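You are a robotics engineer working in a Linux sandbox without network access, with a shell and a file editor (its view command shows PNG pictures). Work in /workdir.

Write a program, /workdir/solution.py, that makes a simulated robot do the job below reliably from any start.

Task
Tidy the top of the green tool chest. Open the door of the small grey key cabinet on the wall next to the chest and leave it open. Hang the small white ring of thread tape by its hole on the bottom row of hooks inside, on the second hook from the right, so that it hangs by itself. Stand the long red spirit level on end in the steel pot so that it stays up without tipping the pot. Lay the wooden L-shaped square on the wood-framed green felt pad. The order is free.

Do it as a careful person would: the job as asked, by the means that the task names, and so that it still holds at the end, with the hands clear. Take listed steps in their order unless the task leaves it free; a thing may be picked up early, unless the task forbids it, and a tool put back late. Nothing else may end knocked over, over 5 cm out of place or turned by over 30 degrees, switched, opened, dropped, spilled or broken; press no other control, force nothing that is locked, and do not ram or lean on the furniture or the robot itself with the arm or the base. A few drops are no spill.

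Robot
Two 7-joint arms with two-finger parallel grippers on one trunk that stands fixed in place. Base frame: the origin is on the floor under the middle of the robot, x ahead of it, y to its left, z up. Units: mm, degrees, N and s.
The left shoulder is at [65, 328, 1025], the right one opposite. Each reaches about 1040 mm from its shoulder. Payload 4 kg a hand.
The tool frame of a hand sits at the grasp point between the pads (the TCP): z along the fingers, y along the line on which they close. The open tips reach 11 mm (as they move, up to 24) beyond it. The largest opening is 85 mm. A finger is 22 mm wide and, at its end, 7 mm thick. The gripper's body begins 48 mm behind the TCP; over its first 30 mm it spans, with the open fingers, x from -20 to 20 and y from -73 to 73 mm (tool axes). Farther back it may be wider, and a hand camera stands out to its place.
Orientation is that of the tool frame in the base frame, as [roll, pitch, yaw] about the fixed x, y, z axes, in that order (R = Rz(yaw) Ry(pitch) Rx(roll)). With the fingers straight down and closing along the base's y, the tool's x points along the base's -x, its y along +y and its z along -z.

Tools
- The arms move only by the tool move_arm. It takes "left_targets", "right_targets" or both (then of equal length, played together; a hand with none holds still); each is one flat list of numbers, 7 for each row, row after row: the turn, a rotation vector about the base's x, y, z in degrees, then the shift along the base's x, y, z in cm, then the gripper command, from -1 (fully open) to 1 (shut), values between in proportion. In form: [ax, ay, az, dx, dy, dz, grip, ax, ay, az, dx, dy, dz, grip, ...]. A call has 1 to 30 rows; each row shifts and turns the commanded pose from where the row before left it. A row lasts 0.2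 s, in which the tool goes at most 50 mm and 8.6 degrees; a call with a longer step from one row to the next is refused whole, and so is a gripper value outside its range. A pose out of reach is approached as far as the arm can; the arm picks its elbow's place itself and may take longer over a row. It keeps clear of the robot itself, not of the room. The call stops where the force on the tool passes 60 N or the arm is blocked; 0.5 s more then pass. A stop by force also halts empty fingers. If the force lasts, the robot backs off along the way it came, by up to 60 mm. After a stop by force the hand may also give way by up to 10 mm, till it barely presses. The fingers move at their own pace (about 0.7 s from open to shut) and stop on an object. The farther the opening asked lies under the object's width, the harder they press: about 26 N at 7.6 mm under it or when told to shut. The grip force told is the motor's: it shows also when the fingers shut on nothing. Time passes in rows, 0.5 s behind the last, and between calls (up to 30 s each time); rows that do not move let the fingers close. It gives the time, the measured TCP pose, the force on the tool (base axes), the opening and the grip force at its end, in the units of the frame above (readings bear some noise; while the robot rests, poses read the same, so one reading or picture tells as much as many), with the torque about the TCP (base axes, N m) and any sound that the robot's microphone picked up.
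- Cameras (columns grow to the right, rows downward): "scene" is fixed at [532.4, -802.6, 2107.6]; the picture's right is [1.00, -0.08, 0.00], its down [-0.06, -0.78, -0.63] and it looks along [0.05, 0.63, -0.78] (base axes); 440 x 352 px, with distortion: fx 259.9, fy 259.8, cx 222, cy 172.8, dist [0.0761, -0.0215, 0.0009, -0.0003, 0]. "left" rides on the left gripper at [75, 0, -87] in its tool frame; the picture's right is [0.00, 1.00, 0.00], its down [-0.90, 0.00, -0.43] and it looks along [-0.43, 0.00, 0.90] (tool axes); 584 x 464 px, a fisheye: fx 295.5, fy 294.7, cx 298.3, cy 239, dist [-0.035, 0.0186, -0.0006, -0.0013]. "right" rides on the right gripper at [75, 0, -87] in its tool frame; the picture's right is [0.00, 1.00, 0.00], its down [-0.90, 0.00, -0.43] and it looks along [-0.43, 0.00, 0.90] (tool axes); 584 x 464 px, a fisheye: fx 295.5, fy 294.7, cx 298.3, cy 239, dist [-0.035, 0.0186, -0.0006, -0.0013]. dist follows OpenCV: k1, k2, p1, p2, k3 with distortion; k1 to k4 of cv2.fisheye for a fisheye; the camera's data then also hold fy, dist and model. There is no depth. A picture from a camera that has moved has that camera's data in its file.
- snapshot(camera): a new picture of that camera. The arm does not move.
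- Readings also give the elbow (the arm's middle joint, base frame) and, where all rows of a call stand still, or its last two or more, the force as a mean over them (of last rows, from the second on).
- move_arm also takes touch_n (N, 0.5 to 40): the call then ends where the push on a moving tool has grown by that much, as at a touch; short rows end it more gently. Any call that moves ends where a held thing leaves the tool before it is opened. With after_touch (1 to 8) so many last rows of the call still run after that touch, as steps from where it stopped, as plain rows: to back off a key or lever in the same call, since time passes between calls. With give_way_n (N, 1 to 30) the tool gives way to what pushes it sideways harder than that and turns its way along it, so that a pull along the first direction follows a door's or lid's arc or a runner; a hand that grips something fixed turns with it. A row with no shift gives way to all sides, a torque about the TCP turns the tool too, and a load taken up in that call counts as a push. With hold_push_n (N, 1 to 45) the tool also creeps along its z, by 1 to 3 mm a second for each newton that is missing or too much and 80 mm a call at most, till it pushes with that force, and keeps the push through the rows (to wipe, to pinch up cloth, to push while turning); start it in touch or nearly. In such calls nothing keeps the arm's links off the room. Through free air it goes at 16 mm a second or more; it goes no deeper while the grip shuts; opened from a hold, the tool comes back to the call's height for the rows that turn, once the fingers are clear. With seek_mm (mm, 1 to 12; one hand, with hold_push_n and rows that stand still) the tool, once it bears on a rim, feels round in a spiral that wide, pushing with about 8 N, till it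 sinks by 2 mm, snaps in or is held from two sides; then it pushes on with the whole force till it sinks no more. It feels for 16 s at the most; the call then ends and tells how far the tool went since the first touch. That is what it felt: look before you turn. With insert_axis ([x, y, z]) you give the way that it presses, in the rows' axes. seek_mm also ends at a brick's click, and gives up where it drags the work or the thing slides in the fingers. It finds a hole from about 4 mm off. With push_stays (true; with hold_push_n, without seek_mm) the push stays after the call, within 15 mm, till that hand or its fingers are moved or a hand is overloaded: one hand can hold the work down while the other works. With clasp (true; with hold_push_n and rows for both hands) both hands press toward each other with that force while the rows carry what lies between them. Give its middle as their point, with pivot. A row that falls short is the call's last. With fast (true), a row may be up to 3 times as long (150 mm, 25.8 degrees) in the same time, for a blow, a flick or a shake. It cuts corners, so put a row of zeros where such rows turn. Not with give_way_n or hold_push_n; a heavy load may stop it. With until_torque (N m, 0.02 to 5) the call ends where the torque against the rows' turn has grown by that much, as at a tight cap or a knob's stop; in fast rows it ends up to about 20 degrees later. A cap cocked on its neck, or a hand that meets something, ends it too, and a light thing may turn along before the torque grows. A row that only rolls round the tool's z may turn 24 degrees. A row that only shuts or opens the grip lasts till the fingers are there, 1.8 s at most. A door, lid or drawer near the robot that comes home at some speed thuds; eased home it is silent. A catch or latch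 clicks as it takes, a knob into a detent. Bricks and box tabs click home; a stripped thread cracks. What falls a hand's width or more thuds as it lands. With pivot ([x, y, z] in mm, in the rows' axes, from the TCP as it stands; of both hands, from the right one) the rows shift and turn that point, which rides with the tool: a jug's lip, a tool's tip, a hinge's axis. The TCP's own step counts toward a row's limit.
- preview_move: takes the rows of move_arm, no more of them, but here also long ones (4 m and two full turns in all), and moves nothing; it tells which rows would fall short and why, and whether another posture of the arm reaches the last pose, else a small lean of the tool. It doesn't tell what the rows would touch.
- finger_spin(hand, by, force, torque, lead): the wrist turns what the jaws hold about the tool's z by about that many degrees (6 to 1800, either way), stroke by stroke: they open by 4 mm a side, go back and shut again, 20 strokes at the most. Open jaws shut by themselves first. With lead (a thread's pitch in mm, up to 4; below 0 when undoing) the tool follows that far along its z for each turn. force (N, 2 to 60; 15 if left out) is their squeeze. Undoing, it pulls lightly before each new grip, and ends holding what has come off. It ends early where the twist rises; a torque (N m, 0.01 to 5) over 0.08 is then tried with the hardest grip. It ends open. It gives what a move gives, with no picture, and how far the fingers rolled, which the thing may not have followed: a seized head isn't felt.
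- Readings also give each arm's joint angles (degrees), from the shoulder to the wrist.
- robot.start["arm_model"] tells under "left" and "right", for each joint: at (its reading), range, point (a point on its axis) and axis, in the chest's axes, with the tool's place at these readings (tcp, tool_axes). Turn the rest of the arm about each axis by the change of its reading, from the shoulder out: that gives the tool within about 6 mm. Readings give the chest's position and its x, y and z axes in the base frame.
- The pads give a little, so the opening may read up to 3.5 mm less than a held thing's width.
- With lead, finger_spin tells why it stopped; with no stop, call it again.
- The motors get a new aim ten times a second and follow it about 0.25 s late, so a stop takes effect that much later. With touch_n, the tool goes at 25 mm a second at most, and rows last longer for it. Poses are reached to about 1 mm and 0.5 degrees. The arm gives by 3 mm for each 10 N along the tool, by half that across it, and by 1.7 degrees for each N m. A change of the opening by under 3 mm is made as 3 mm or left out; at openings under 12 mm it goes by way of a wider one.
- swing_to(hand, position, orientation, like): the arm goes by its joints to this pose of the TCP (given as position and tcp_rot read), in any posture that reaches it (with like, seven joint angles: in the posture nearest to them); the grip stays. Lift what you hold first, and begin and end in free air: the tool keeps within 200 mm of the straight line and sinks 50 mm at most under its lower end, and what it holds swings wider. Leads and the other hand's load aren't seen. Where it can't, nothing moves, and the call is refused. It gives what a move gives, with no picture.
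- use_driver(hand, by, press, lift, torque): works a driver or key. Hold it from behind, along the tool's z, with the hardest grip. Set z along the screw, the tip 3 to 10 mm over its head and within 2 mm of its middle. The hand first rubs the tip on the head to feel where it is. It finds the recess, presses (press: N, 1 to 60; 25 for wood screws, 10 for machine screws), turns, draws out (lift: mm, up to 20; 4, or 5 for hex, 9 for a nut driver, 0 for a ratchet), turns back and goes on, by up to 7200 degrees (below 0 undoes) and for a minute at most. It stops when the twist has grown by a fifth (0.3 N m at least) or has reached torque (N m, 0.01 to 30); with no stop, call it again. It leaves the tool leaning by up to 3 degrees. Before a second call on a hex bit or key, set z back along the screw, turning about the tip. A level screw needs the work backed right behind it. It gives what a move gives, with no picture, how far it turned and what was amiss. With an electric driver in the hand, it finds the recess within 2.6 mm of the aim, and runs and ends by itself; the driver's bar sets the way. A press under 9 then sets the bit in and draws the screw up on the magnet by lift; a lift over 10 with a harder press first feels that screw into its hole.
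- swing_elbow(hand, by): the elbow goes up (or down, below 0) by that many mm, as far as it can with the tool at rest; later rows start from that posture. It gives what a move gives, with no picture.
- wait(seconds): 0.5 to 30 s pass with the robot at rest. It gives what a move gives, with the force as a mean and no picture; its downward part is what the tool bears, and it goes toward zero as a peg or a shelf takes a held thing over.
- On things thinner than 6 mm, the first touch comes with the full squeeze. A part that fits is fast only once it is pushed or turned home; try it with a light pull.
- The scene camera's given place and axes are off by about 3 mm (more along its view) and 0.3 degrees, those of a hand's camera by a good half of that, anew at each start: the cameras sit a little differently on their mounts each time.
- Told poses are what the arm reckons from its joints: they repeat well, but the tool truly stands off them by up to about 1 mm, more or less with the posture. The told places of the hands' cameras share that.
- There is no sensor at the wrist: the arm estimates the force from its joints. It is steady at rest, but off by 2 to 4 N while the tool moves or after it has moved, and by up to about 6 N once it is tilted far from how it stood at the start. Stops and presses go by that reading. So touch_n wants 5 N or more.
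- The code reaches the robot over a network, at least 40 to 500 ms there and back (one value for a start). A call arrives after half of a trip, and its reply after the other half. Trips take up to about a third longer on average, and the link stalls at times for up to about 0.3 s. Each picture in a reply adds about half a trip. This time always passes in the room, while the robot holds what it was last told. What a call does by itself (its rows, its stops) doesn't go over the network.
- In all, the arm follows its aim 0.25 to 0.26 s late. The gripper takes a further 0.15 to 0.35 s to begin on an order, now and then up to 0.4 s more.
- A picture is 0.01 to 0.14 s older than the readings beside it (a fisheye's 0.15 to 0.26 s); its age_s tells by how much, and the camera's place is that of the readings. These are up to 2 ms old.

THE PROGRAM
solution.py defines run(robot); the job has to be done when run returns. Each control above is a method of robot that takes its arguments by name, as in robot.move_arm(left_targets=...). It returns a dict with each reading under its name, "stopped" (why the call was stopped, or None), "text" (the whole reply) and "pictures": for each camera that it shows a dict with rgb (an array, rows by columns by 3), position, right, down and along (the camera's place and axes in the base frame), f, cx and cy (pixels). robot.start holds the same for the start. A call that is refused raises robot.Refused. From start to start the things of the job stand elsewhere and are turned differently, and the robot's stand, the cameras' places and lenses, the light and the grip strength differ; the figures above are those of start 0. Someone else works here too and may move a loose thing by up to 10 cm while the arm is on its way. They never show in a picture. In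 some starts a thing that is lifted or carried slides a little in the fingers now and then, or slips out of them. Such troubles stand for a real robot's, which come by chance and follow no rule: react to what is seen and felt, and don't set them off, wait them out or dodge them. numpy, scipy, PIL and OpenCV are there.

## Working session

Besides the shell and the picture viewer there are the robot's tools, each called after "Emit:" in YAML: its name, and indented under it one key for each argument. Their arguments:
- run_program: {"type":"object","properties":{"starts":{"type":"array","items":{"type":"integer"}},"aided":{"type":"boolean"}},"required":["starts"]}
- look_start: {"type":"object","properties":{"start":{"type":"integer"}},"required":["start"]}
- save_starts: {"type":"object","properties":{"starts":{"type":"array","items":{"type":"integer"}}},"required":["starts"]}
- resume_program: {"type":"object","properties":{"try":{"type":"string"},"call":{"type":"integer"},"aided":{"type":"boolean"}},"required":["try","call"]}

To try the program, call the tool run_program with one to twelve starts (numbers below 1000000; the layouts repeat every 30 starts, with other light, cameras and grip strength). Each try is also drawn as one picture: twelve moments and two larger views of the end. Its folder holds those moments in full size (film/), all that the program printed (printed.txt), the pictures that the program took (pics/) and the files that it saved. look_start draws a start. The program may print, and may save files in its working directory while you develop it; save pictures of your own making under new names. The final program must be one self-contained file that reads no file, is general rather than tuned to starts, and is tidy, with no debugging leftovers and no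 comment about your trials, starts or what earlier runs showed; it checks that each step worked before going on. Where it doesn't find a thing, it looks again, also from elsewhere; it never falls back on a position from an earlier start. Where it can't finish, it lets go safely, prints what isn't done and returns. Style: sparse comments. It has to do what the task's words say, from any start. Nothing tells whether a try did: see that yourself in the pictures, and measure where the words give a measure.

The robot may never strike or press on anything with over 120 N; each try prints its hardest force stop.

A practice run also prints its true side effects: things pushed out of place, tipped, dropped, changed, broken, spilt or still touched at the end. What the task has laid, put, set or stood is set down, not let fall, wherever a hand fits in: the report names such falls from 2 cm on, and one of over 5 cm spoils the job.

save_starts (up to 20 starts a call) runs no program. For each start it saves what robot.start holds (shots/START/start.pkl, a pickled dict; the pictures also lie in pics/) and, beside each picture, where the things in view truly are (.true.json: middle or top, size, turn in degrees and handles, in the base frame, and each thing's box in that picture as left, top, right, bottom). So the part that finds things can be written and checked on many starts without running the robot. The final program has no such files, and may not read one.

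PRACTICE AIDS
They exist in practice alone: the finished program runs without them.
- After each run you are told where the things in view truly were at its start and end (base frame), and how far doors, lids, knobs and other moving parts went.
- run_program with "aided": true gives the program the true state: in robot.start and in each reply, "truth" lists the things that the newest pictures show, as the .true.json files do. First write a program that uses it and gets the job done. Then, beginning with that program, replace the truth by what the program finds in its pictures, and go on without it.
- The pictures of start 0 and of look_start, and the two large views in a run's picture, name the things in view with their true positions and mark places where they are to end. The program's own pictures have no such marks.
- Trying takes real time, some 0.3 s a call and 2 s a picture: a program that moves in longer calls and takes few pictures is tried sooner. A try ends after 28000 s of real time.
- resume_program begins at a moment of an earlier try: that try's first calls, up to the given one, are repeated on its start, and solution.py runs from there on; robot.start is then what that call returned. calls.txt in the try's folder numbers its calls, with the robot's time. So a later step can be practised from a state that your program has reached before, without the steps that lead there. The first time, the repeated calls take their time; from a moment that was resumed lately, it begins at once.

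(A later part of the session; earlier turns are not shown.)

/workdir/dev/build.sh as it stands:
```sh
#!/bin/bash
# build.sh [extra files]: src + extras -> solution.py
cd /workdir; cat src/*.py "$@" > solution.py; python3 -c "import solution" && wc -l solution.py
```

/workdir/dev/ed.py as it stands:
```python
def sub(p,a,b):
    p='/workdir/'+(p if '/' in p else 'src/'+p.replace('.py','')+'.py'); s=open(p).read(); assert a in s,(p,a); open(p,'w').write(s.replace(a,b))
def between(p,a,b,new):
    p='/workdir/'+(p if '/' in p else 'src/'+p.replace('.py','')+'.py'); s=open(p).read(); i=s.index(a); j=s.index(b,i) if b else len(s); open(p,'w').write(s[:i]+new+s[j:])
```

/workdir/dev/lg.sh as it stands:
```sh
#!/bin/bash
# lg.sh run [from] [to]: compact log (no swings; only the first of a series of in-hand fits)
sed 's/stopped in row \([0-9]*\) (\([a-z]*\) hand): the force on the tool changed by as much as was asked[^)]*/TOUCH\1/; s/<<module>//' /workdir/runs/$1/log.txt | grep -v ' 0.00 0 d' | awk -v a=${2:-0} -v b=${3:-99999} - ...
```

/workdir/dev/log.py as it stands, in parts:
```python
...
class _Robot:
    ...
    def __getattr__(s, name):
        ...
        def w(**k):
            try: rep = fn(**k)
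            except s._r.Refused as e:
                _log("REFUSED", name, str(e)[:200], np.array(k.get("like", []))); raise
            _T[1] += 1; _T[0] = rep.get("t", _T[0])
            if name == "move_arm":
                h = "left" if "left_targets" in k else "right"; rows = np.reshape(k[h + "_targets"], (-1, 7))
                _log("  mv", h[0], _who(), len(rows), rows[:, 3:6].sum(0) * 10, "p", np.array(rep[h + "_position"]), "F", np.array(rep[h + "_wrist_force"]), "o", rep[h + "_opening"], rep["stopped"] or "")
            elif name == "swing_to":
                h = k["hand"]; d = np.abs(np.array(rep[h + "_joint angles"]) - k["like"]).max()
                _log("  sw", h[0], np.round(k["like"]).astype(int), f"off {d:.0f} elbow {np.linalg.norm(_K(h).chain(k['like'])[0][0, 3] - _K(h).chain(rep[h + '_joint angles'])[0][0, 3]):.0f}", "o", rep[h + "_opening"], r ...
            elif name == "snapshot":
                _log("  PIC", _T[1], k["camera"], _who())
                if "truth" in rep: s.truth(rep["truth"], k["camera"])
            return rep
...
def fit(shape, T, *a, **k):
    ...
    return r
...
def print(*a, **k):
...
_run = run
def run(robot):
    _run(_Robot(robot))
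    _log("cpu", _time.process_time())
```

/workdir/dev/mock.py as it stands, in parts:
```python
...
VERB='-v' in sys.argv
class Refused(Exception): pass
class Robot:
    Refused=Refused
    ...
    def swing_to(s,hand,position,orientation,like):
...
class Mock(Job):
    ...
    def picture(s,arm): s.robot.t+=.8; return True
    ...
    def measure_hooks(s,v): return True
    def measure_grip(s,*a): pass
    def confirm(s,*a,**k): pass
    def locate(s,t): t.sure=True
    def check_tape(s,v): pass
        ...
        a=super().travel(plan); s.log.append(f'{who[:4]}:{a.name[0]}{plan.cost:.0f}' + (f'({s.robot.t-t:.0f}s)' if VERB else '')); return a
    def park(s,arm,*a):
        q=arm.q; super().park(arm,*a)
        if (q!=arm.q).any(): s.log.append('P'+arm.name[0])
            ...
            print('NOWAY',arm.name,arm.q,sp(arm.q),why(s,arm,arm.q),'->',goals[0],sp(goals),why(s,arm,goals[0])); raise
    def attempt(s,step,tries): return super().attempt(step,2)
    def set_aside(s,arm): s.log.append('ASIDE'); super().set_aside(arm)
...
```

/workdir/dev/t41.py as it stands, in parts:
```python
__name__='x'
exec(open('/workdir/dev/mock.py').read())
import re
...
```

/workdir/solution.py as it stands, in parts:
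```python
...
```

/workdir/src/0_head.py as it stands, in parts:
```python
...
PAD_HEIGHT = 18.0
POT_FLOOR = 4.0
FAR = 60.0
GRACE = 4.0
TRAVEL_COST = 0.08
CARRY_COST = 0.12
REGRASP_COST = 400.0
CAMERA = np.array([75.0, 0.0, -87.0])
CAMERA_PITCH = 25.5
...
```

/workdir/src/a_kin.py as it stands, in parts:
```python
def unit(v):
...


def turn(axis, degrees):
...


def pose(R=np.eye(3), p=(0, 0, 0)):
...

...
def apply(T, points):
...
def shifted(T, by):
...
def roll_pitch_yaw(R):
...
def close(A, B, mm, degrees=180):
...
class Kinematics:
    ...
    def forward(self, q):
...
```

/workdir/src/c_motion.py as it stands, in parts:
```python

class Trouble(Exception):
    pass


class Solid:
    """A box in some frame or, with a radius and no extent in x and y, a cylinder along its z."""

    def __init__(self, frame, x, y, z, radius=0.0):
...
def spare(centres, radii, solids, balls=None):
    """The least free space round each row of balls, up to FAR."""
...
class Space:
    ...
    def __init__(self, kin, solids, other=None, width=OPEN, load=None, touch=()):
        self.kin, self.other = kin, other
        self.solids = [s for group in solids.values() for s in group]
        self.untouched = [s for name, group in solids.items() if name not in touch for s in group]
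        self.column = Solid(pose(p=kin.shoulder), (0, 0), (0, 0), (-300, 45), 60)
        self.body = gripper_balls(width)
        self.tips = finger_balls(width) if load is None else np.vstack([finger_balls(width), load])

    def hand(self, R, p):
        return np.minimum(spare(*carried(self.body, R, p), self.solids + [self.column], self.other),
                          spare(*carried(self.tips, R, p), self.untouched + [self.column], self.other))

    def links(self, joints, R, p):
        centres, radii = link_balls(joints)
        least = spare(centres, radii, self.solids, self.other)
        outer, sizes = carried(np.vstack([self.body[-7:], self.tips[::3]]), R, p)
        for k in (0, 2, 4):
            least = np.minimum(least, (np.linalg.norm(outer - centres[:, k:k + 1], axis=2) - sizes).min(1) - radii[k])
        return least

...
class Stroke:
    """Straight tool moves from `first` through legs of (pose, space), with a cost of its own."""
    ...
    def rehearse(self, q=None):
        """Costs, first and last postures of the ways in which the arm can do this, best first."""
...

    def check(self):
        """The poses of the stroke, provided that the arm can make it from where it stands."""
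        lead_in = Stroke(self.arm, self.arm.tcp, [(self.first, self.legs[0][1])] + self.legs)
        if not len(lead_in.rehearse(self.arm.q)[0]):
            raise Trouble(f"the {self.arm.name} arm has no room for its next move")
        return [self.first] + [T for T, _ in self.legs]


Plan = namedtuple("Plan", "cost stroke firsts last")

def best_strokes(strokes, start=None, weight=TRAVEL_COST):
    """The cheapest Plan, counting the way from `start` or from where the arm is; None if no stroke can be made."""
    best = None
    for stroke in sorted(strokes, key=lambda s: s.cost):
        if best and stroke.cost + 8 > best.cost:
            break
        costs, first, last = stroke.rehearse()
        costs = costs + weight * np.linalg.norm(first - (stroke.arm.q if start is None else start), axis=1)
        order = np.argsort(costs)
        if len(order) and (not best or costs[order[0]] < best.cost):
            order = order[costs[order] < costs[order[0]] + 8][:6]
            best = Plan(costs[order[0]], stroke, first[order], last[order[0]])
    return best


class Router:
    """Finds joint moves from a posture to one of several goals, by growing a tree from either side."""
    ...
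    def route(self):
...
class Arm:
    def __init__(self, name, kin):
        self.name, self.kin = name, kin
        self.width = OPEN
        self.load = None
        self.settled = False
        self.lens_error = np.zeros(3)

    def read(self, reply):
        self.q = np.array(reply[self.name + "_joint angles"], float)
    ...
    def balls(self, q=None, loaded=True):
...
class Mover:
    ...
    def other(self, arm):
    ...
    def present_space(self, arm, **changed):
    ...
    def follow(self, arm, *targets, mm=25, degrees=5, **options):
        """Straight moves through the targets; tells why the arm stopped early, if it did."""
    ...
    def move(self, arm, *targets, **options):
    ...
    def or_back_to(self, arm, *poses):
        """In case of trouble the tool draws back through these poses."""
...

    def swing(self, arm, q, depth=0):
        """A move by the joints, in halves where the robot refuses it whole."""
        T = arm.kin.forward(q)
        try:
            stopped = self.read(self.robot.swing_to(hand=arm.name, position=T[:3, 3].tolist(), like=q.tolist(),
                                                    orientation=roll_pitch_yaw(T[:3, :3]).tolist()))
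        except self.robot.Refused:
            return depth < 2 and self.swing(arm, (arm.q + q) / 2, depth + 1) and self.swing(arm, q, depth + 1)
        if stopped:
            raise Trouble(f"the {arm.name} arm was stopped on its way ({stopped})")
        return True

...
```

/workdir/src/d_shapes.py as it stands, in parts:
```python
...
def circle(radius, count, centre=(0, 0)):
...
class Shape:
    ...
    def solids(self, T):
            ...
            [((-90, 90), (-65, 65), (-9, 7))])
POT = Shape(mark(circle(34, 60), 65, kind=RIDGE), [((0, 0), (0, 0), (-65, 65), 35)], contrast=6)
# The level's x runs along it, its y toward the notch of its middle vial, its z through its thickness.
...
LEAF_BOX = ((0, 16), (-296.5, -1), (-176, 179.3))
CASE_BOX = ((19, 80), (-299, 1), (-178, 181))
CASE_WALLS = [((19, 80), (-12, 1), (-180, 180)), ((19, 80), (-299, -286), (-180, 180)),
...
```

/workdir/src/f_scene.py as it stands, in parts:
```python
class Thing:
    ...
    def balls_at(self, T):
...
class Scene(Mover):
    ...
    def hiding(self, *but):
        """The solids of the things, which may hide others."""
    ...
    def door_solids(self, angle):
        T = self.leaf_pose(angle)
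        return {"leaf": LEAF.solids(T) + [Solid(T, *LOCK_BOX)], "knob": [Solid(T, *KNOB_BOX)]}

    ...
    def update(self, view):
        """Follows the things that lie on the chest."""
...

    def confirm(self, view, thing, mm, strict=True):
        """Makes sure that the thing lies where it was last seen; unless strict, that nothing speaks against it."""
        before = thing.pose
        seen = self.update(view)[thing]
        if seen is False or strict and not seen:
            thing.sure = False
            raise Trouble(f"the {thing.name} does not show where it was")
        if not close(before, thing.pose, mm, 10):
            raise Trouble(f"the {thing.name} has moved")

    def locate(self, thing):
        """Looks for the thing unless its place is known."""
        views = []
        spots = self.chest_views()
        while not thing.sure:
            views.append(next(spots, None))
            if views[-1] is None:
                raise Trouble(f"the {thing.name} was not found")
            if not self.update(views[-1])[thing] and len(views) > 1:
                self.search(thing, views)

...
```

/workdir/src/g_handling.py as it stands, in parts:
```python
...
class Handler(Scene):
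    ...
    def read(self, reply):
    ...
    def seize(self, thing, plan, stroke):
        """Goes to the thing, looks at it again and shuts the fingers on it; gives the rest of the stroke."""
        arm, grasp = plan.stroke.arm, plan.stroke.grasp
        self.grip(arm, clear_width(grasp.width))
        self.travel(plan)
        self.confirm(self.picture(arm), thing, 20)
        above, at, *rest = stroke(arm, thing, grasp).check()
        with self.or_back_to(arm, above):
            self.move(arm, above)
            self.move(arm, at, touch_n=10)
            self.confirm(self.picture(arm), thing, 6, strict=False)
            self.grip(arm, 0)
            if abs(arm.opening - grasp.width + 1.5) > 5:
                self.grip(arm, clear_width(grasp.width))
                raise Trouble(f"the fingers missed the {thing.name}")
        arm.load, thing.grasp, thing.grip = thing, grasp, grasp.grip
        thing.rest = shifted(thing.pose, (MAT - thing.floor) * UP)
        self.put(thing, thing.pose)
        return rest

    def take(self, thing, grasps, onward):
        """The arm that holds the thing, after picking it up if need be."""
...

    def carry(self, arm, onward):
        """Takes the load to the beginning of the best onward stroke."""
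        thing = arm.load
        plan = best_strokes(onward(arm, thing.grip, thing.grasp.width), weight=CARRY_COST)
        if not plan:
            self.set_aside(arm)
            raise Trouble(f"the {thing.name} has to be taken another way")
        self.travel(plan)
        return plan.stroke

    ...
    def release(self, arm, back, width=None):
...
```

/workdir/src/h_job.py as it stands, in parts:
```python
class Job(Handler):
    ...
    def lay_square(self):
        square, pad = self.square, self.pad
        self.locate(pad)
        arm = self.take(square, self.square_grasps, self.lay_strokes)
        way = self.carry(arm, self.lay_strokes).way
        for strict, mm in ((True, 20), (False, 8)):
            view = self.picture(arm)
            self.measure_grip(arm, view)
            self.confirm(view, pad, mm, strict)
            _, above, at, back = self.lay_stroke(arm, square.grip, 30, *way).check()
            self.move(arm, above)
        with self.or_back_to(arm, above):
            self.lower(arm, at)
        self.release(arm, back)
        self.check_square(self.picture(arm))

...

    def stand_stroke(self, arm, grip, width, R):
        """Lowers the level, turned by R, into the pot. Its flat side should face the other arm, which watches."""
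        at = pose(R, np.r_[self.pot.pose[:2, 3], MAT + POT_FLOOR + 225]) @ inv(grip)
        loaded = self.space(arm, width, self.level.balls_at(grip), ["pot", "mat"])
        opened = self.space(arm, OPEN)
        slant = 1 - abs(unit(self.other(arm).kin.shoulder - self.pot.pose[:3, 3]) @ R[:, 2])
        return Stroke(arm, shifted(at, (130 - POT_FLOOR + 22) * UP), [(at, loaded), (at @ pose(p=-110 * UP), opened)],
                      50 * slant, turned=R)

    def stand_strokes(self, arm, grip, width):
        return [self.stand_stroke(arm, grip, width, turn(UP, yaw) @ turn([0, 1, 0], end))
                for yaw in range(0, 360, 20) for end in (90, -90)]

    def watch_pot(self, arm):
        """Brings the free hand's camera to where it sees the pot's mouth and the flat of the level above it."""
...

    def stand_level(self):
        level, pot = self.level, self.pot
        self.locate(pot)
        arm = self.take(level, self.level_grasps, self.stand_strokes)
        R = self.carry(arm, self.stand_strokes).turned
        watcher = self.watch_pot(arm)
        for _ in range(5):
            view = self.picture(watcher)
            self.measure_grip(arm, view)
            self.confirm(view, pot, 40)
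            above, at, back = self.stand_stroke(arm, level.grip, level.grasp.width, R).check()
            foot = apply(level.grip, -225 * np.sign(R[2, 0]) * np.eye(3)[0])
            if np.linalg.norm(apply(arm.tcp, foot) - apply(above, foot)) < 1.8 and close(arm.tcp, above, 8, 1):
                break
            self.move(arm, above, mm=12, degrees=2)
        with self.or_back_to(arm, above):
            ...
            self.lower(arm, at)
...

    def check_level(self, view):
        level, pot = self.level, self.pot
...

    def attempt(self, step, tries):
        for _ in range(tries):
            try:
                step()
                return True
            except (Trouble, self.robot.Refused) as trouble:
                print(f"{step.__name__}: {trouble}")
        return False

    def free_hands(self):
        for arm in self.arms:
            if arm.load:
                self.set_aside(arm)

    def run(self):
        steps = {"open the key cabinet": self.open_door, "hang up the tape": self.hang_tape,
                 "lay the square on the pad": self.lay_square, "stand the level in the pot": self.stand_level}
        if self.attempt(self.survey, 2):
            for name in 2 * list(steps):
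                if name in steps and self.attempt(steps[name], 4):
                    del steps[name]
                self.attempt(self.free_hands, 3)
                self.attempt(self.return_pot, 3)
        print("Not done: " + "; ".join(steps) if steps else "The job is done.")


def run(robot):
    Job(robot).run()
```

```bash
cd /workdir; export OMP_NUM_THREADS=1 OPENBLAS_NUM_THREADS=1; python3 - <<'E'
exec(open('dev/ed.py').read())
sub('d_shapes',"circle(34, 60)","circle(33.85, 60)")
# --- motion: elbow room, bumps
sub('c_motion','''class Trouble(Exception):
    pass
''','''class Trouble(Exception):
    pass


class Missing(Trouble):
    """A thing was looked for from all sides in vain."""
''')
sub('c_motion','''        self.solids = [s for group in solids.values() for s in group]
        self.untouched = [s for name, group in solids.items() if name not in touch for s in group]
''','''        self.for_links, self.for_body, self.for_tips = (
            [s for name, group in solids.items() if name not in spared for s in group]
            for spared in ([], ["elbow room"], ["elbow room", *touch]))
''')
sub('c_motion',"self.solids + [self.column], self.other),","self.for_body + [self.column], self.other),")
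sub('c_motion',"self.untouched + [self.column]","self.for_tips + [self.column]")
sub('c_motion',"least = spare(centres, radii, self.solids, self.other)","least = spare(centres, radii, self.for_links, self.other)")
between('c_motion','    def check(self):','Plan = namedtuple','''    def possible(self):
        lead_in = Stroke(self.arm, self.arm.tcp, [(self.first, self.legs[0][1])] + self.legs)
        return len(lead_in.rehearse(self.arm.q)[0]) > 0

    def check(self):
        """The poses of the stroke, provided that the arm can make it from where it stands."""
        if not self.possible():
            raise Trouble(f"the {self.arm.name} arm has no room for its next move")
        return [self.first] + [T for T, _ in self.legs]


''')
sub('c_motion','''        order = np.argsort(costs)
        if len(order) and''','''        costs += BUMP_COST * (cdist(first, stroke.arm.bumps, "chebyshev") < 30).sum(1)
        order = np.argsort(costs)
        if len(order) and''')
sub('0_head',"REGRASP_COST = 400.0\n","BUMP_COST = 60.0\nREGRASP_COST = 400.0\n")
sub('c_motion','''        self.lens_error = np.zeros(3)
''','''        self.lens_error = np.zeros(3)
        self.bumps = np.zeros((0, 7))
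''')
between('c_motion','    def swing(self, arm, q, depth=0):','    def park(','''    def swing_to(self, arm, q):
        T = arm.kin.forward(q)
        return self.read(self.robot.swing_to(hand=arm.name, position=T[:3, 3].tolist(), like=q.tolist(),
                                             orientation=roll_pitch_yaw(T[:3, :3]).tolist()))

    def swing(self, arm, q, depth=0):
        """A move by the joints, in halves where the robot refuses it whole. If it meets something, it goes back."""
        before = arm.q
        try:
            stopped = self.swing_to(arm, q)
        except self.robot.Refused:
            return depth < 2 and self.swing(arm, (before + q) / 2, depth + 1) and self.swing(arm, q, depth + 1)
        if stopped:
            arm.bumps = np.vstack([arm.bumps, arm.q, q])
            self.swing_to(arm, before)
            raise Trouble(f"the {arm.name} arm was stopped on its way ({stopped})")
        return True

    def drive(self, arm, goals):
        """Brings the arm to one of the postures, by a new route whenever it strays or is refused."""
        shunned = arm.bumps
        for _ in range(6):
            space = self.present_space(arm)
            space.other = self.other(arm).balls()
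            path = Router(space, arm.q, goals, shunned, self.rng).route()
            if path is None:
                break
            for q in path:
                if not self.swing(arm, q):
                    shunned = np.vstack([shunned, (arm.q + 2 * q) / 3])
                    break
                if q is path[-1]:
                    return
                if np.abs(arm.q - q).max() > 12:
                    break
        raise Trouble(f"the {arm.name} arm found no way")

''')
sub('f_scene','''        return {"leaf": LEAF.solids(T) + [Solid(T, *LOCK_BOX)], "knob": [Solid(T, *KNOB_BOX)]}''',
'''        return {"leaf": LEAF.solids(T) + [Solid(T, *LOCK_BOX)], "knob": [Solid(T, *KNOB_BOX)],
                "elbow room": [Solid(T, *ROUND_LEAF)]}''')
sub('d_shapes',"CASE_BOX = ","ROUND_LEAF = ((-15, 31), (-310, 0), (-225, 180))\nCASE_BOX = ")
sub('f_scene','raise Trouble(f"the {thing.name} was not found")','raise Missing(f"the {thing.name} was not found")')
between('f_scene','    def confirm(','    def locate(','''    def confirm(self, view, thing, mm, strict=True):
        """Makes sure that the thing lies where it was last seen; unless strict, that nothing speaks against it."""
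        before = thing.pose
        seen = self.update(view)[thing]
        if seen is False or strict and not seen:
            thing.sure = False
            raise Trouble(f"the {thing.name} does not show where it was")
        if not close(before, thing.pose, mm, 10):
            raise Trouble(f"the {thing.name} has moved")
        return seen

''')
# --- grip measure
between('g_handling','    def measure_grip(','    def carry(','''    def measure_grip(self, arm, view, swivel=0):
        """Finds how the load sits in the fingers, between which it can slide and swivel."""
        thing, nominal = arm.load, arm.load.grasp.grip

        def fits(swivel, angles):
            return [fit(thing.shape, arm.tcp @ pose(turn([0, 1, 0], angle), (x, 0, z)) @ thing.grip, [view],
                        (6, 0.6, 6, 0.4, swivel, 0.4), axes=arm.tcp[:3, :3], spans=(8, 5, 3, 2, 1.5))
                    for x, z, angle in product((0, -12, 12, -24, 24), (0, -11, 11), angles)]

        found, *others = fits(swivel, [0])
        if found.share < 0.7:
            others += fits(thing.swivel, thing.swivel * np.array([0, -3, 3]))
        found = max([found] + [f for f in others if f.share > 0.7 and f.merit > found.merit + 2], key=lambda f: f.merit)
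        if found.share < 0.4 or found.count < 15:
            raise Trouble(f"the {thing.name} can't be made out in the hand")
        shift, rotation = gap(nominal, inv(arm.tcp) @ found.pose)
        thing.grip = pose(turn([0, 1, 0], rotation[1]) @ nominal[:3, :3], nominal[:3, 3] + shift * [1, 0, 1])
        thing.pose = arm.tcp @ thing.grip

''')
# --- square: other hand looks
sub('h_job','''        for strict, mm in ((True, 20), (False, 8)):
            view = self.picture(arm)
            self.measure_grip(arm, view)
            self.confirm(view, pad, mm, strict)
''','''        for far in (True, False):
            view = self.picture(arm)
            self.measure_grip(arm, view)
            if not self.confirm(view, pad, 20 if far else 8, strict=False) and far:
                self.look_with_other_hand(arm, pad)
''')
sub('g_handling','''    def carry(self, arm, onward):''','''    def look_with_other_hand(self, arm, thing):
        before, thing.sure = thing.pose, False
        self.locate(thing)
        self.other(arm).settled = True
        if not close(before, thing.pose, 20, 10):
            raise Trouble(f"the {thing.name} has moved")

    def carry(self, arm, onward):''')
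# --- level
between('h_job','    def stand_stroke(','    def stand_strokes(','''    def stand_stroke(self, arm, grip, width, R, pot, height):
        """Lowers the level, turned by R, from this height over the pot's rim. Its flat should face the other arm."""
        at = pose(R, pot + (POT_FLOOR - 65 + 225) * UP) @ inv(grip)
        loaded = self.space(arm, width, self.level.balls_at(grip), ["pot", "mat"])
        opened = self.space(arm, OPEN)
        slant = 1 - abs(unit(self.other(arm).kin.shoulder - pot) @ R[:, 2])
        return Stroke(arm, shifted(at, (POT_DEPTH + height) * UP), [(at, loaded), (at @ pose(p=-110 * UP), opened)],
                      50 * slant, turned=R)

''')
sub('h_job',"turn(UP, yaw) @ turn([0, 1, 0], end))\n","turn(UP, yaw) @ turn([0, 1, 0], end), self.pot.pose[:3, 3], 40)\n")
sub('0_head',"POT_FLOOR = 4.0\n","POT_FLOOR = 4.0\nPOT_DEPTH = 126.0\n")
between('h_job','    def stand_level(self):','    def check_level(','''    def aim_level(self, arm, watcher, R, aside):
        """Brings the level's foot over the pot's mouth, both as the watcher sees them; gives the pot's place so seen."""
        level, foot = self.level, (-225 * np.sign(R[2, 0]), 0, 0)
        for _ in range(5):
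            view = self.picture(watcher)
            self.measure_grip(arm, view, level.swivel)
            self.confirm(view, self.pot, 40)
            pot = fit(POT, self.pot.pose, [view], (10, 10, 12, 0, 0, 0), self.hiding(self.pot)).pose[:3, 3] + aside * R[:, 2]
            above = self.stand_stroke(arm, level.grip, level.grasp.width, R, pot, 20).check()[0]
            if np.linalg.norm(apply(level.pose, foot) - apply(above @ level.grip, foot)) < 2 and close(arm.tcp, above, 8, 1):
                return pot
            self.move(arm, above, mm=12, degrees=2)
        raise Trouble("the level does not keep still over the pot")

    def seat_level(self, arm, R, pot):
        """Goes down inside the pot, which narrows. Where the level binds above the bottom, it is eased up and twisted."""
        level = self.level
        for twist in (0, 7, -7, 3.5, -3.5, 11):
            stroke = self.stand_stroke(arm, level.grip, level.grasp.width, turn(UP, twist) @ R, pot, 30 - POT_DEPTH)
            if not twist or stroke.possible():
                at = stroke.legs[0][0]
                if twist:
                    self.follow(arm, shifted(arm.tcp, 10 * UP), mm=5)
                self.follow(arm, stroke.first, mm=10, degrees=3, touch_n=12)
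                self.follow(arm, shifted(at, -10 * UP), mm=1, touch_n=5)
                if arm.tcp[2, 3] < at[2, 3] + 6:
                    break
        if not self.follow(arm, shifted(arm.tcp, -25 * UP), mm=1, touch_n=5) or arm.tcp[2, 3] > at[2, 3] + 35:
            raise Trouble("the level did not come to bear in the pot")

    def stand_level(self):
        level = self.level
        self.locate(self.pot)
        arm = self.take(level, self.level_grasps, self.stand_strokes)
        R = self.carry(arm, self.stand_strokes).turned
        watcher = self.watch_pot(arm)
        for aside in (0, 0, 4, -4):
            pot = self.aim_level(arm, watcher, R, aside)
            above, at, _ = self.stand_stroke(arm, level.grip, level.grasp.width, R, pot, 20).check()
            self.move(arm, shifted(above, -10 * UP), mm=8)
            if not self.follow(arm, shifted(above, -34 * UP), mm=1.5, touch_n=6):
                break
            self.move(arm, above, mm=8)
        else:
            raise Trouble("the level keeps meeting the pot's rim")
        self.seat_level(arm, R, pot)
        self.release(arm, arm.tcp @ pose(p=-110 * UP), OPEN)
        level.placed = True
        self.check_level(self.picture(watcher))

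''')
between('h_job','    def attempt(','def run(robot)','''    def attempt(self, step, tries):
        for _ in range(tries):
            try:
                step()
                return True
            except (Trouble, self.robot.Refused) as trouble:
                print(f"{step.__name__}: {trouble}")
                if isinstance(trouble, Missing):
                    break
        return False

    def free_hands(self):
        for arm in self.arms:
            if arm.load:
                self.set_aside(arm)

    def let_go(self):
        """The last resort: a load goes straight down until it bears."""
        for arm in self.arms:
            if arm.load:
                self.follow(arm, shifted(arm.tcp, (MAT - arm.tcp[2, 3]) * UP), touch_n=8)
                self.release(arm, arm.tcp @ pose(p=-80 * UP))

    def run(self):
        steps = {self.open_door: "open the key cabinet", self.hang_tape: "hang up the tape",
                 self.lay_square: "lay the square on the pad", self.stand_level: "stand the level in the pot"}
        done = set()
        if self.attempt(self.survey, 2):
            for step in 3 * list(steps):
                bumps = sum(len(arm.bumps) for arm in self.arms)
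                if step not in done and self.attempt(step, 4):
                    done.add(step)
                if sum(len(arm.bumps) for arm in self.arms) > bumps:
                    done.discard(self.open_door)
                self.attempt(self.free_hands, 3)
                self.attempt(self.return_pot, 3)
            self.attempt(self.let_go, 2)
        left = [words for step, words in steps.items() if step not in done]
        print("Not done: " + "; ".join(left) if left else "The job is done.")


''')
sub('dev/mock.py',"    def confirm(s,*a,**k): pass\n","    def confirm(s,*a,**k): return True\n    def seat_level(s,arm,R,pot): s.floor=(s.stand_stroke(arm,s.level.grip,22,R,pot,0).legs[0][0])[2,3]; s.log.append('tw'+''.join(str(int(s.stand_stroke(arm,s.level.grip,22,turn(UP,t)@R,pot,-96).possible())) for t in (7,-7,11))); super().seat_level(arm,R,pot)\n")
sub('dev/mock.py',"class Refused(Exception): pass","class Refused(Exception): pass\nif __name__=='__main__': fit=lambda shape,T,*a,**k: Fit(T,1.,99)")
sub('dev/log.py','''f"off {d:.0f} elbow''','''np.round(rep[h + "_joint angles"]).astype(int) if d > 12 else "", f"off {d:.0f} elbow''')
E
dev/build.sh dev/log.py; (python3 dev/mock.py 19 7 4 > /tmp/m2.txt 2>&1 &  python3 dev/mock.py 3 2 22 > /tmp/m3.txt 2>&1; wait); cat /tmp/m2.txt /tmp/m3.txt | cut -c1-230
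```

```text
1852 solution.py
19 The job is done.
     look:l22 look:l11 pull:l29 look:l16 tape[t35 l0] seiz:l16 carr:l32 square[t55 l0] seiz:l24 carr:l20 hy60 level[t0 l-18] seiz:l66 carr:l32 watc:r31 tw111 | calls 90 sim 185 cpu 43
7 The job is done.
     look:l21 look:l9 pull:l25 look:l15 tape[t35 l0] seiz:l15 carr:l40 square[t45 l0] seiz:l28 carr:l19 hy59 level[t0 l6] seiz:l24 carr:l20 watc:r29 tw111 | calls 74 sim 156 cpu 37
4 The job is done.
     look:r25 look:r11 pull:r53 look:r9 POT38 seiz:r39 tape[t35 l0] seiz:r7 carr:r32 square[t35 l0] seiz:r26 carr:r23 hy53 level[t0 l0] seiz:r10 carr:r19 watc:l29 tw111 | calls 82 sim 164 cpu 44
3 The job is done.
     Pl look:r30 look:r12 pull:r55 look:r8 POT80 seiz:r48 tape[t35 l0] seiz:r11 carr:r30 POT65 seiz:r43 square[t55 l0] seiz:r37 carr:r64 hy53 level[t14 l0] seiz:r13 carr:r18 watc:l38 tw111 | calls 98 sim 200 cpu 42
2 The job is done.
     Pl look:r30 look:r12 Pr pull:l41 look:l15 tape[t42 l0] seiz:l24 carr:l30 square[t45 l0] Pl seiz:r37 carr:r125 hy69 level[t14 l0] seiz:r11 carr:r15 watc:l31 tw111 | calls 80 sim 169 cpu 24
22 The job is done.
     Pr look:l29 look:l9 pull:l29 look:l14 tape[t42 l0] seiz:l28 carr:l31 square[t55 l0] Pl seiz:r25 carr:r19 hy59 level[t-14 l0] seiz:r16 carr:r18 watc:l35 tw111 | calls 85 sim 177 cpu 23
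```

```bash
cd /workdir; python3 - <<'E'
exec(open('dev/ed.py').read())
sub('h_job',"                self.follow(arm, shifted(at, -10 * UP), mm=1, touch_n=5)\n","                touched = self.follow(arm, shifted(at, -15 * UP), mm=1, touch_n=5)\n")
sub('h_job',"        if not self.follow(arm, shifted(arm.tcp, -25 * UP), mm=1, touch_n=5) or arm.tcp[2, 3] > at[2, 3] + 35:","        if not touched or arm.tcp[2, 3] > at[2, 3] + 35:")
sub('h_job',"        self.seat_level(arm, R, pot)\n","        with self.or_back_to(arm, above):\n            self.seat_level(arm, R, pot)\n")
E
dev/build.sh dev/log.py
```

```text
1853 solution.py
```

Emit:
run_program:
  starts: [3,8,2,19]
  aided: true

```text
start 3: the program ran to its end; ended at 498 s after 221 calls; force stops 0; side effects: none; picture: runs/019_start3/film.png
truly, at the start (base frame, mm): key cabinet door middle [791.0, 196.0, 1480.0], turned to 0.0 degrees (shut 0.0, open 105.0); spirit level middle [718.0, -428.0, 986.0], turned 45.0 degrees; stick pot middle [770.0, -185.0, 1025.0], turned -130.0 degrees; clamping square middle [685.0, -279.0, 969.0], turned -56.0 degrees; felted display panel middle [1013.0, -263.0, 969.0], turned -37.0 degrees; first aid cabinet door middle [416.0, 486.0, 1480.0], turned to 0.0 degrees (shut 0.0, open 105.0); top tool cabinet drawer middle [729.0, -305.0, 872.0], slid to 0.0 (shut 0.0, open 375.0)
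truly, at the end (base frame, mm): key cabinet door middle [562.0, 203.0, 1480.0], turned to 99.3 degrees (shut 0.0, open 105.0); thread tape middle [859.0, 191.0, 1372.0], turned 135.0 degrees; bottom fourth key hook top [862.0, 193.0, 1378.0], turned -45.0 degrees; spirit level middle [790.0, -149.0, 1207.0], turned 179.0 degrees; stick pot middle [792.0, -149.0, 1025.0], turned -122.0 degrees; clamping square middle [1012.0, -246.0, 987.0], turned -23.0 degrees; felted display panel middle [1013.0, -263.0, 969.0], turned -37.0 degrees; top tool cabinet drawer middle [729.0, -305.0, 872.0], slid to 0.0 (shut 0.0, open 375.0); hammer middle [799.0, -559.0, 976.0], turned 45.0 degrees; second tool cabinet drawer middle [729.0, -305.0, 779.0], slid to 0.0 (shut 0.0, open 375.0)
truly, parts that move: key cabinet door turns from 0 (shut) to 105 (open) degrees: 0 at the start, 0 to 99.3 on the way, 99.3 at the end; first aid cabinet door turns from 0 (shut) to 105 (open) degrees: 0 at the start, 0 to 0 on the way, 0 at the end; top tool cabinet drawer slides from 0 (shut) to 375 (open) mm: 0 at the start, 0 to 0 on the way, 0 at the end; top left locker door turns from 0 (shut) to 105 (open) degrees: 0 at the start, 0 to 0 on the way, 0 at the end; second tool cabinet drawer slides from 0 (shut) to 375 (open) mm: 0 at the start, 0 to 0 on the way, 0 at the end; third tool cabinet drawer slides from 0 (shut) to 375 (open) mm: 0 at the start, 0 to 0 on the way, 0 at the end; fourth tool cabinet drawer slides from 0 (shut) to 375 (open) mm: 0 at the start, 0 to 0 on the way, 0 at the end
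hang_tape: the pot has moved
lay_square: the square has to be taken another way
stand_level: the pot does not show where it was
The job is done.

start 8: the program ran to its end; ended at 367 s after 163 calls; force stops 0; side effects: none; picture: runs/019_start8/film.png
truly, at the start (base frame, mm): key cabinet door middle [791.0, 267.0, 1480.0], turned to 0.0 degrees (shut 0.0, open 105.0); thread tape middle [863.0, -71.0, 968.0], turned 45.0 degrees; spirit level middle [718.0, -357.0, 986.0], turned 45.0 degrees; stick pot middle [760.0, -93.0, 1025.0], turned -60.0 degrees; clamping square middle [612.0, -285.0, 969.0], turned 34.0 degrees; felted display panel middle [969.0, -148.0, 969.0], turned 45.0 degrees; top left locker door middle [196.0, -621.0, 1357.0], turned to 0.0 degrees (shut 0.0, open 105.0); first aid cabinet door middle [416.0, 557.0, 1480.0], turned to 0.0 degrees (shut 0.0, open 105.0)
truly, at the end (base frame, mm): key cabinet door middle [563.0, 273.0, 1480.0], turned to 99.2 degrees (shut 0.0, open 105.0); thread tape middle [859.0, 261.0, 1373.0], turned 138.0 degrees; bottom fourth key hook top [862.0, 264.0, 1378.0], turned -45.0 degrees; spirit level middle [743.0, -125.0, 1207.0], turned -152.0 degrees; stick pot middle [740.0, -126.0, 1025.0], turned -42.0 degrees; clamping square middle [953.0, -132.0, 987.0], turned 105.0 degrees; felted display panel middle [969.0, -148.0, 969.0], turned 45.0 degrees; top tool cabinet drawer middle [729.0, -234.0, 872.0], slid to 0.0 (shut 0.0, open 375.0); hammer middle [799.0, -488.0, 976.0], turned 45.0 degrees
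truly, parts that move: key cabinet door turns from 0 (shut) to 105 (open) degrees: 0 at the start, 0 to 99.2 on the way, 99.2 at the end; top left locker door turns from 0 (shut) to 105 (open) degrees: 0 at the start, 0 to 0 on the way, 0 at the end; first aid cabinet door turns from 0 (shut) to 105 (open) degrees: 0 at the start, 0 to 0 on the way, 0 at the end; top tool cabinet drawer slides from 0 (shut) to 375 (open) mm: 0 at the start, 0 to 0 on the way, 0 at the end; second tool cabinet drawer slides from 0 (shut) to 375 (open) mm: 0 at the start, 0 to 0 on the way, 0 at the end; third tool cabinet drawer slides from 0 (shut) to 375 (open) mm: 0 at the start, 0 to 0 on the way, 0 at the end
The job is done.

start 2: the program ran to its end; ended at 322 s after 152 calls; force stops 0; side effects: none; picture: runs/019_start2/film.png
truly, at the start (base frame, mm): key cabinet door middle [791.0, 337.0, 1480.0], turned to 0.0 degrees (shut 0.0, open 105.0); thread tape middle [863.0, 0.0, 968.0], turned 45.0 degrees; spirit level middle [718.0, -286.0, 986.0], turned 45.0 degrees; stick pot middle [788.0, -79.0, 1025.0], turned -64.0 degrees; clamping square middle [668.0, -177.0, 969.0], turned 159.0 degrees; felted display panel middle [1001.0, -137.0, 969.0], turned -134.0 degrees; top left locker door middle [196.0, -550.0, 1357.0], turned to 0.0 degrees (shut 0.0, open 105.0)
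truly, at the end (base frame, mm): key cabinet door middle [564.0, 342.0, 1480.0], turned to 98.3 degrees (shut 0.0, open 105.0); thread tape middle [859.0, 332.0, 1372.0], turned 138.0 degrees; bottom fourth key hook top [862.0, 335.0, 1378.0], turned -45.0 degrees; spirit level middle [788.0, -78.0, 1207.0], turned 110.0 degrees; stick pot middle [788.0, -80.0, 1025.0], turned -52.0 degrees; clamping square middle [991.0, -147.0, 987.0], turned -154.0 degrees; felted display panel middle [1001.0, -137.0, 969.0], turned -134.0 degrees; hammer middle [799.0, -417.0, 976.0], turned 45.0 degrees; top tool cabinet drawer middle [729.0, -163.0, 872.0], slid to 0.0 (shut 0.0, open 375.0); second tool cabinet drawer middle [729.0, -163.0, 779.0], slid to 0.0 (shut 0.0, open 375.0)
truly, parts that move: key cabinet door turns from 0 (shut) to 105 (open) degrees: 0 at the start, 0 to 98.3 on the way, 98.3 at the end; top left locker door turns from 0 (shut) to 105 (open) degrees: 0 at the start, 0 to 0 on the way, 0 at the end; top tool cabinet drawer slides from 0 (shut) to 375 (open) mm: 0 at the start, 0 to 0 on the way, 0 at the end; second tool cabinet drawer slides from 0 (shut) to 375 (open) mm: 0 at the start, 0 to 0 on the way, 0 at the end; first aid cabinet door turns from 0 (shut) to 105 (open) degrees: 0 at the start, 0 to 0 on the way, 0 at the end
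The job is done.

start 19: the program ran to its end; ended at 435 s after 186 calls; force stops 0; side effects: none; picture: runs/019_start19/film.png
truly, at the start (base frame, mm): key cabinet door middle [421.0, 798.0, 1480.0], turned to 0.0 degrees (shut 0.0, open 105.0); thread tape middle [710.0, 610.0, 968.0], turned 90.0 degrees; spirit level middle [810.0, 305.0, 986.0], turned 90.0 degrees; stick pot middle [685.0, 397.0, 1025.0], turned -116.0 degrees; clamping square middle [693.0, 239.0, 969.0], turned 89.0 degrees; felted display panel middle [943.0, 618.0, 969.0], turned -77.0 degrees; top left locker door middle [628.0, -251.0, 1357.0], turned to 0.0 degrees (shut 0.0, open 105.0); top left locker thumb turn middle [619.0, -348.0, 1440.0], turned to 90.0 degrees (shut 0.0, open 90.0); top middle locker door middle [628.0, -551.0, 1357.0], turned to 0.0 degrees (shut 0.0, open 105.0); top tool cabinet drawer middle [731.0, 400.0, 872.0], slid to 0.0 (shut 0.0, open 375.0)
truly, at the end (base frame, mm): key cabinet door middle [251.0, 641.0, 1480.0], turned to 100.5 degrees (shut 0.0, open 105.0); thread tape middle [472.0, 842.0, 1372.0], turned 170.0 degrees; spirit level middle [684.0, 398.0, 1207.0], turned -37.0 degrees; stick pot middle [687.0, 396.0, 1025.0], turned -115.0 degrees; clamping square middle [944.0, 618.0, 987.0], turned 103.0 degrees; felted display panel middle [943.0, 618.0, 969.0], turned -77.0 degrees; top tool cabinet drawer middle [731.0, 400.0, 872.0], slid to 0.0 (shut 0.0, open 375.0); hammer middle [960.0, 270.0, 976.0], turned 90.0 degrees
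truly, parts that move: key cabinet door turns from 0 (shut) to 105 (open) degrees: 0 at the start, 0 to 102.6 on the way, 100.5 at the end; top left locker door turns from 0 (shut) to 105 (open) degrees: 0 at the start, 0 to 0 on the way, 0 at the end; top left locker thumb turn turns from 0 (shut) to 90 (open) degrees: 90 at the start, 90 to 90 on the way, 90 at the end; top middle locker door turns from 0 (shut) to 105 (open) degrees: 0 at the start, 0 to 0 on the way, 0 at the end; top tool cabinet drawer slides from 0 (shut) to 375 (open) mm: 0 at the start, 0 to 0 on the way, 0 at the end; first aid cabinet door turns from 0 (shut) to 105 (open) degrees: 0 at the start, 0 to 0 on the way, 0 at the end; second tool cabinet drawer slides from 0 (shut) to 375 (open) mm: 0 at the start, 0 to 0 on the way, 0 at the end; third tool cabinet drawer slides from 0 (shut) to 375 (open) mm: 0 at the start, 0 to 0 on the way, 0 at the end
stand_level: the left arm was stopped on its way (stopped (left hand): the arm was blocked (forearm on something outside); the commanded pose is now the measured one)
stand_level: the left arm was stopped on its way (stopped (left hand): the arm was blocked (forearm on something outside); the commanded pose is now the measured one)
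stand_level: the left arm was stopped on its way (stopped (left hand): the arm was blocked (forearm on something outside); the commanded pose is now the measured one)
stand_level: the left arm was stopped on its way (stopped (left hand): the arm was blocked (forearm on something outside); the commanded pose is now the measured one)
free_hands: there is no room to put the level down
free_hands: there is no room to put the level down
free_hands: there is no room to put the level down
free_hands: there is no room to put the level down
free_hands: there is no room to put the level down
free_hands: there is no room to put the level down
free_hands: there is no room to put the level down
free_hands: there is no room to put the level down
free_hands: there is no room to put the level down
free_hands: there is no room to put the level down
free_hands: there is no room to put the level down
free_hands: there is no room to put the level down
The job is done.
```

```bash
cd /workdir; t=$(grep -m1 "watch_pot" runs/019_start2/log.txt | sed 's/\[ *\([0-9]*\).*/\1/'); dev/lg.sh 019_start2 $t 999 | grep -v "measure_grip" | cut -c1-150 | head -48; echo; grep -n -B4 -A2 -m2 "sw .*blocked" runs/019_start19/log.txt | sed 's/  */ /g' | cut -c1-190
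```

```text
[249.0 c114] PLAN watch_pot<stand_level left 33 [ 630.6 -21.1 1187.2] [180. -74.4 -20. ] 
[257.7 c119] PIC 119 left picture<aim_level
[257.7 c119] TRUE held level in tool [0.9 0.3 2.5] [ 787. -79. 1355.] -151.0 90
[257.7 c119] grip level [ 2.1 -0. 2.8] [-90. -13.5 -0. ]
[257.7 c119] fit POT sighting<update 0.73 44 d [ 2.8 -2. 0. ] [0. 0. 0.]
[257.7 c119] fit PAD sighting<update 0.88 65 d [ 4.5 -1.9 0. ] [0. 0. 0.1]
[257.7 c119] fit POT aim_level<stand_level 0.77 46 d [-2.9 1.1 3.1] [0. 0. 0.]
[259.5 c120] mv r aim_level<stand_level 2 [ -0. -0.1 -18.1] p [ 785.6 -80.5 1335.1] F [ 3. 1.9 -5. ] o 21.9 
[260.7 c122] PIC 122 left picture<aim_level
[260.7 c122] TRUE held level in tool [1.6 0.4 1.5] [ 786. -79. 1338.] 22.0 90
[260.7 c122] grip level [ 2.3 -0. 1.6] [-90. -13.3 -0. ]
[260.7 c122] fit POT aim_level<stand_level 0.93 38 d [-2. 0.8 2.2] [0. 0. 0.]
[262.3 c123] mv r aim_level<stand_level 1 [ 1.7 -0.4 -1.5] p [ 786.9 -80.7 1334.4] F [ 2. 2.1 -4.1] o 21.9 
[263.5 c125] PIC 125 left picture<aim_level
[263.5 c125] TRUE held level in tool [ 1.3 -0.3 2.1] [ 788. -79. 1336.] 111.0 90
[263.5 c125] grip level [ 2. -0. 1.2] [-90. -13.1 -0. ]
[263.5 c125] fit POT aim_level<stand_level 0.95 39 d [-2.2 0.9 2.4] [0. 0. 0.]
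[265.4 c126] mv r stand_level 2 [-0.3 0.8 -9.1] p [ 787. -79.3 1325.3] F [ 2.4 0.6 -3.8] o 21.9 
[269.6 c127] mv r stand_level 17 [ -0.2 -0.4 -24.1] p [ 787. -79.5 1301.9] F [ 4.2 1.6 -4.7] o 21.9 
[274.4 c128] mv r seat_level<stand_level 9 [ -0.2 -0.2 -82.7] p [ 785.9 -80. 1219.6] F [ 3.7 1.1 -4.3] o 21.9 
[278.9 c129] mv r seat_level<stand_level 30 [ 0.6 0.2 -29.6] p [ 785.9 -79.4 1205.6] F [ 3.1 3.2 -2. ] o 21.9 TOUCH19
[280.0 c130] mv r seat_level<stand_level 2 [ 0. 0. 10.] p [ 786.4 -79.3 1213.7] F [ 3.9 2. -6.8] o 21.9 
[281.2 c131] mv r seat_level<stand_level 3 [ 0.4 -0.4 5.5] p [ 786.4 -79.1 1220.6] F [ 3.5 1.8 -5.8] o 21.9 
[286.1 c132] mv r seat_level<stand_level 30 [ 0.3 -0.4 -29.6] p [ 785.8 -79.8 1204.4] F [ 3.3 -0.2 -2.7] o 21.9 TOUCH21
[287.3 c133] mv r seat_level<stand_level 2 [ 0. 0. 10.] p [ 787. -80.3 1212.3] F [ 2.8 1.1 -8.2] o 21.9 
[289.1 c134] mv r seat_level<stand_level 5 [-0.3 0.7 6.9] p [ 786. -79.8 1221.3] F [ 3.7 1.1 -4.8] o 21.9 
[294.3 c135] mv r seat_level<stand_level 30 [ 0.4 0.1 -29.4] p [ 785.3 -79.4 1205.2] F [ 3.8 1.5 -3.6] o 21.9 TOUCH22
[295.4 c136] mv r seat_level<stand_level 2 [ 0. 0. 10.] p [ 786. -79.2 1213.2] F [ 4. 1.6 -5.8] o 21.9 
[296.8 c137] mv r seat_level<stand_level 4 [ 0.8 -0.5 6. ] p [ 786.9 -79.6 1219.9] F [ 1.4 1.8 -9.3] o 21.9 
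[299.5 c138] mv r seat_level<stand_level 30 [ -0.1 -0.1 -29.8] p [ 787.2 -79.4 1212.8] F [ 3.9 1.4 -5.2] o 21.9 TOUCH10
[300.6 c139] mv r seat_level<stand_level 2 [ 0. 0. 10.] p [ 786.3 -79.5 1223.6] F [ 2.6 1.8 -4.4] o 21.9 
[302.6 c140] mv r seat_level<stand_level 3 [ 0.4 -0.1 -4.4] p [ 787. -79.3 1218. ] F [ 4.3 3.5 -5.5] o 21.9 
[307.0 c141] mv r seat_level<stand_level 30 [ -0.2 -0.2 -29.8] p [ 787. -80. 1203.4] F [ 3.5 0.8 -2.5] o 21.9 TOUCH19
[308.1 c142] mv r seat_level<stand_level 2 [ 0. 0. 10.] p [ 787.2 -79.5 1213.5] F [ 3.9 2.2 -5.7] o 21.9 
[310.5 c143] mv r seat_level<stand_level 5 [-0.3 -0.2 5.7] p [ 786.4 -80. 1219.4] F [ 3.4 1.3 -5.6] o 21.9 
[314.9 c144] mv r seat_level<stand_level 30 [ 0.3 0.2 -29.5] p [ 786.6 -80. 1206.1] F [ 3.2 1.8 -2.5] o 21.9 TOUCH19
[317.7 c145] mv r grip<release 3 [0. 0. 0.] p [ 786.8 -80.2 1205.4] F [ 3.5 2. -0.8] o 85.2 
[320.4 c146] mv r release<stand_level 10 [-51.8 -93.8 -24. ] p [ 734.3 -173.8 1181.2] F [ 2.9 1.2 -1.7] o 85.2 
[321.5 c148] PIC 148 left picture<stand_level
[321.5 c148] TRUE level [ 788. -78. 1207.] 110.0 90
[321.5 c148] fit POT check_level<stand_level 0.95 36 d [ 0.1 -0.7 0.1] [0. 0. 0.]
[321.5 c148] fit LEVEL check_level<stand_level 0.99 91 d [ 3.7 -0.1 -0.6] [0.2 1.2 1.6]
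[321.5 c148] fit LEVEL check_level<stand_level 0.98 90 d [ 3.8 -0.2 -0.5] [2.5 5.2 1.5]
[321.5 c148] fit LEVEL check_level<stand_level 0.99 91 d [ 3.6 -0.1 -0.6] [-2.1 -2.8 1.6]
[321.5 c148] PRINT The job is done.
[321.5 c148] cpu 46.958062381

242-[256.7 c111] PLAN carry<stand_level left 15 [ 680.9 401.4 1355. ] [90. 90. 40.] 
243-[261.9 c112] sw l [ -19 62 -95 31 69 83 -116] off 6 elbow 10 o 22.1 
244-[264.1 c113] sw l [ -31 69 -122 42 72 73 -131] off 6 elbow 14 o 22.1 
245-[266.1 c114] sw l [ -40 76 -146 54 72 69 -145] [ -47 70 -126 53 48 59 -138] off 24 elbow 66 o 22.1 
246:[269.8 c115] sw l [ -52 81 -145 65 62 63 -154] [ -59 64 -98 64 -5 52 -113] off 67 elbow 136 o 22.1 stopped (left hand): the arm was blocked (forearm on something outside); the commanded 
247-[273.1 c116] sw l [ -47 70 -126 53 48 59 -138] off 6 elbow 15 o 22.1 
248-[273.1 c116] PRINT stand_level: the left arm was stopped on its way (stopped (left hand): the arm was blocked (forearm on something outside); the commanded pose is now the measured one)
249-[273.1 c116] PLAN carry<stand_level left 20 [ 680.9 401.4 1355. ] [ 90. -90. 40.] 
250-[277.4 c117] sw l [ -48 73 -132 57 51 61 -83] off 4 elbow 12 o 22.1 
251:[282.4 c118] sw l [ -48 78 -143 61 61 65 -30] [-59 62 -84 64 -23 55 4] off 84 elbow 135 o 22.1 stopped (left hand): the arm was blocked (forearm on something outside); the commanded pose
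252-[287.9 c119] sw l [ -49 72 -129 57 47 59 -81] off 5 elbow 14 o 22.1 
253-[287.9 c119] PRINT stand_level: the left arm was stopped on its way (stopped (left hand): the arm was blocked (forearm on something outside); the commanded pose is now the measured one)
```

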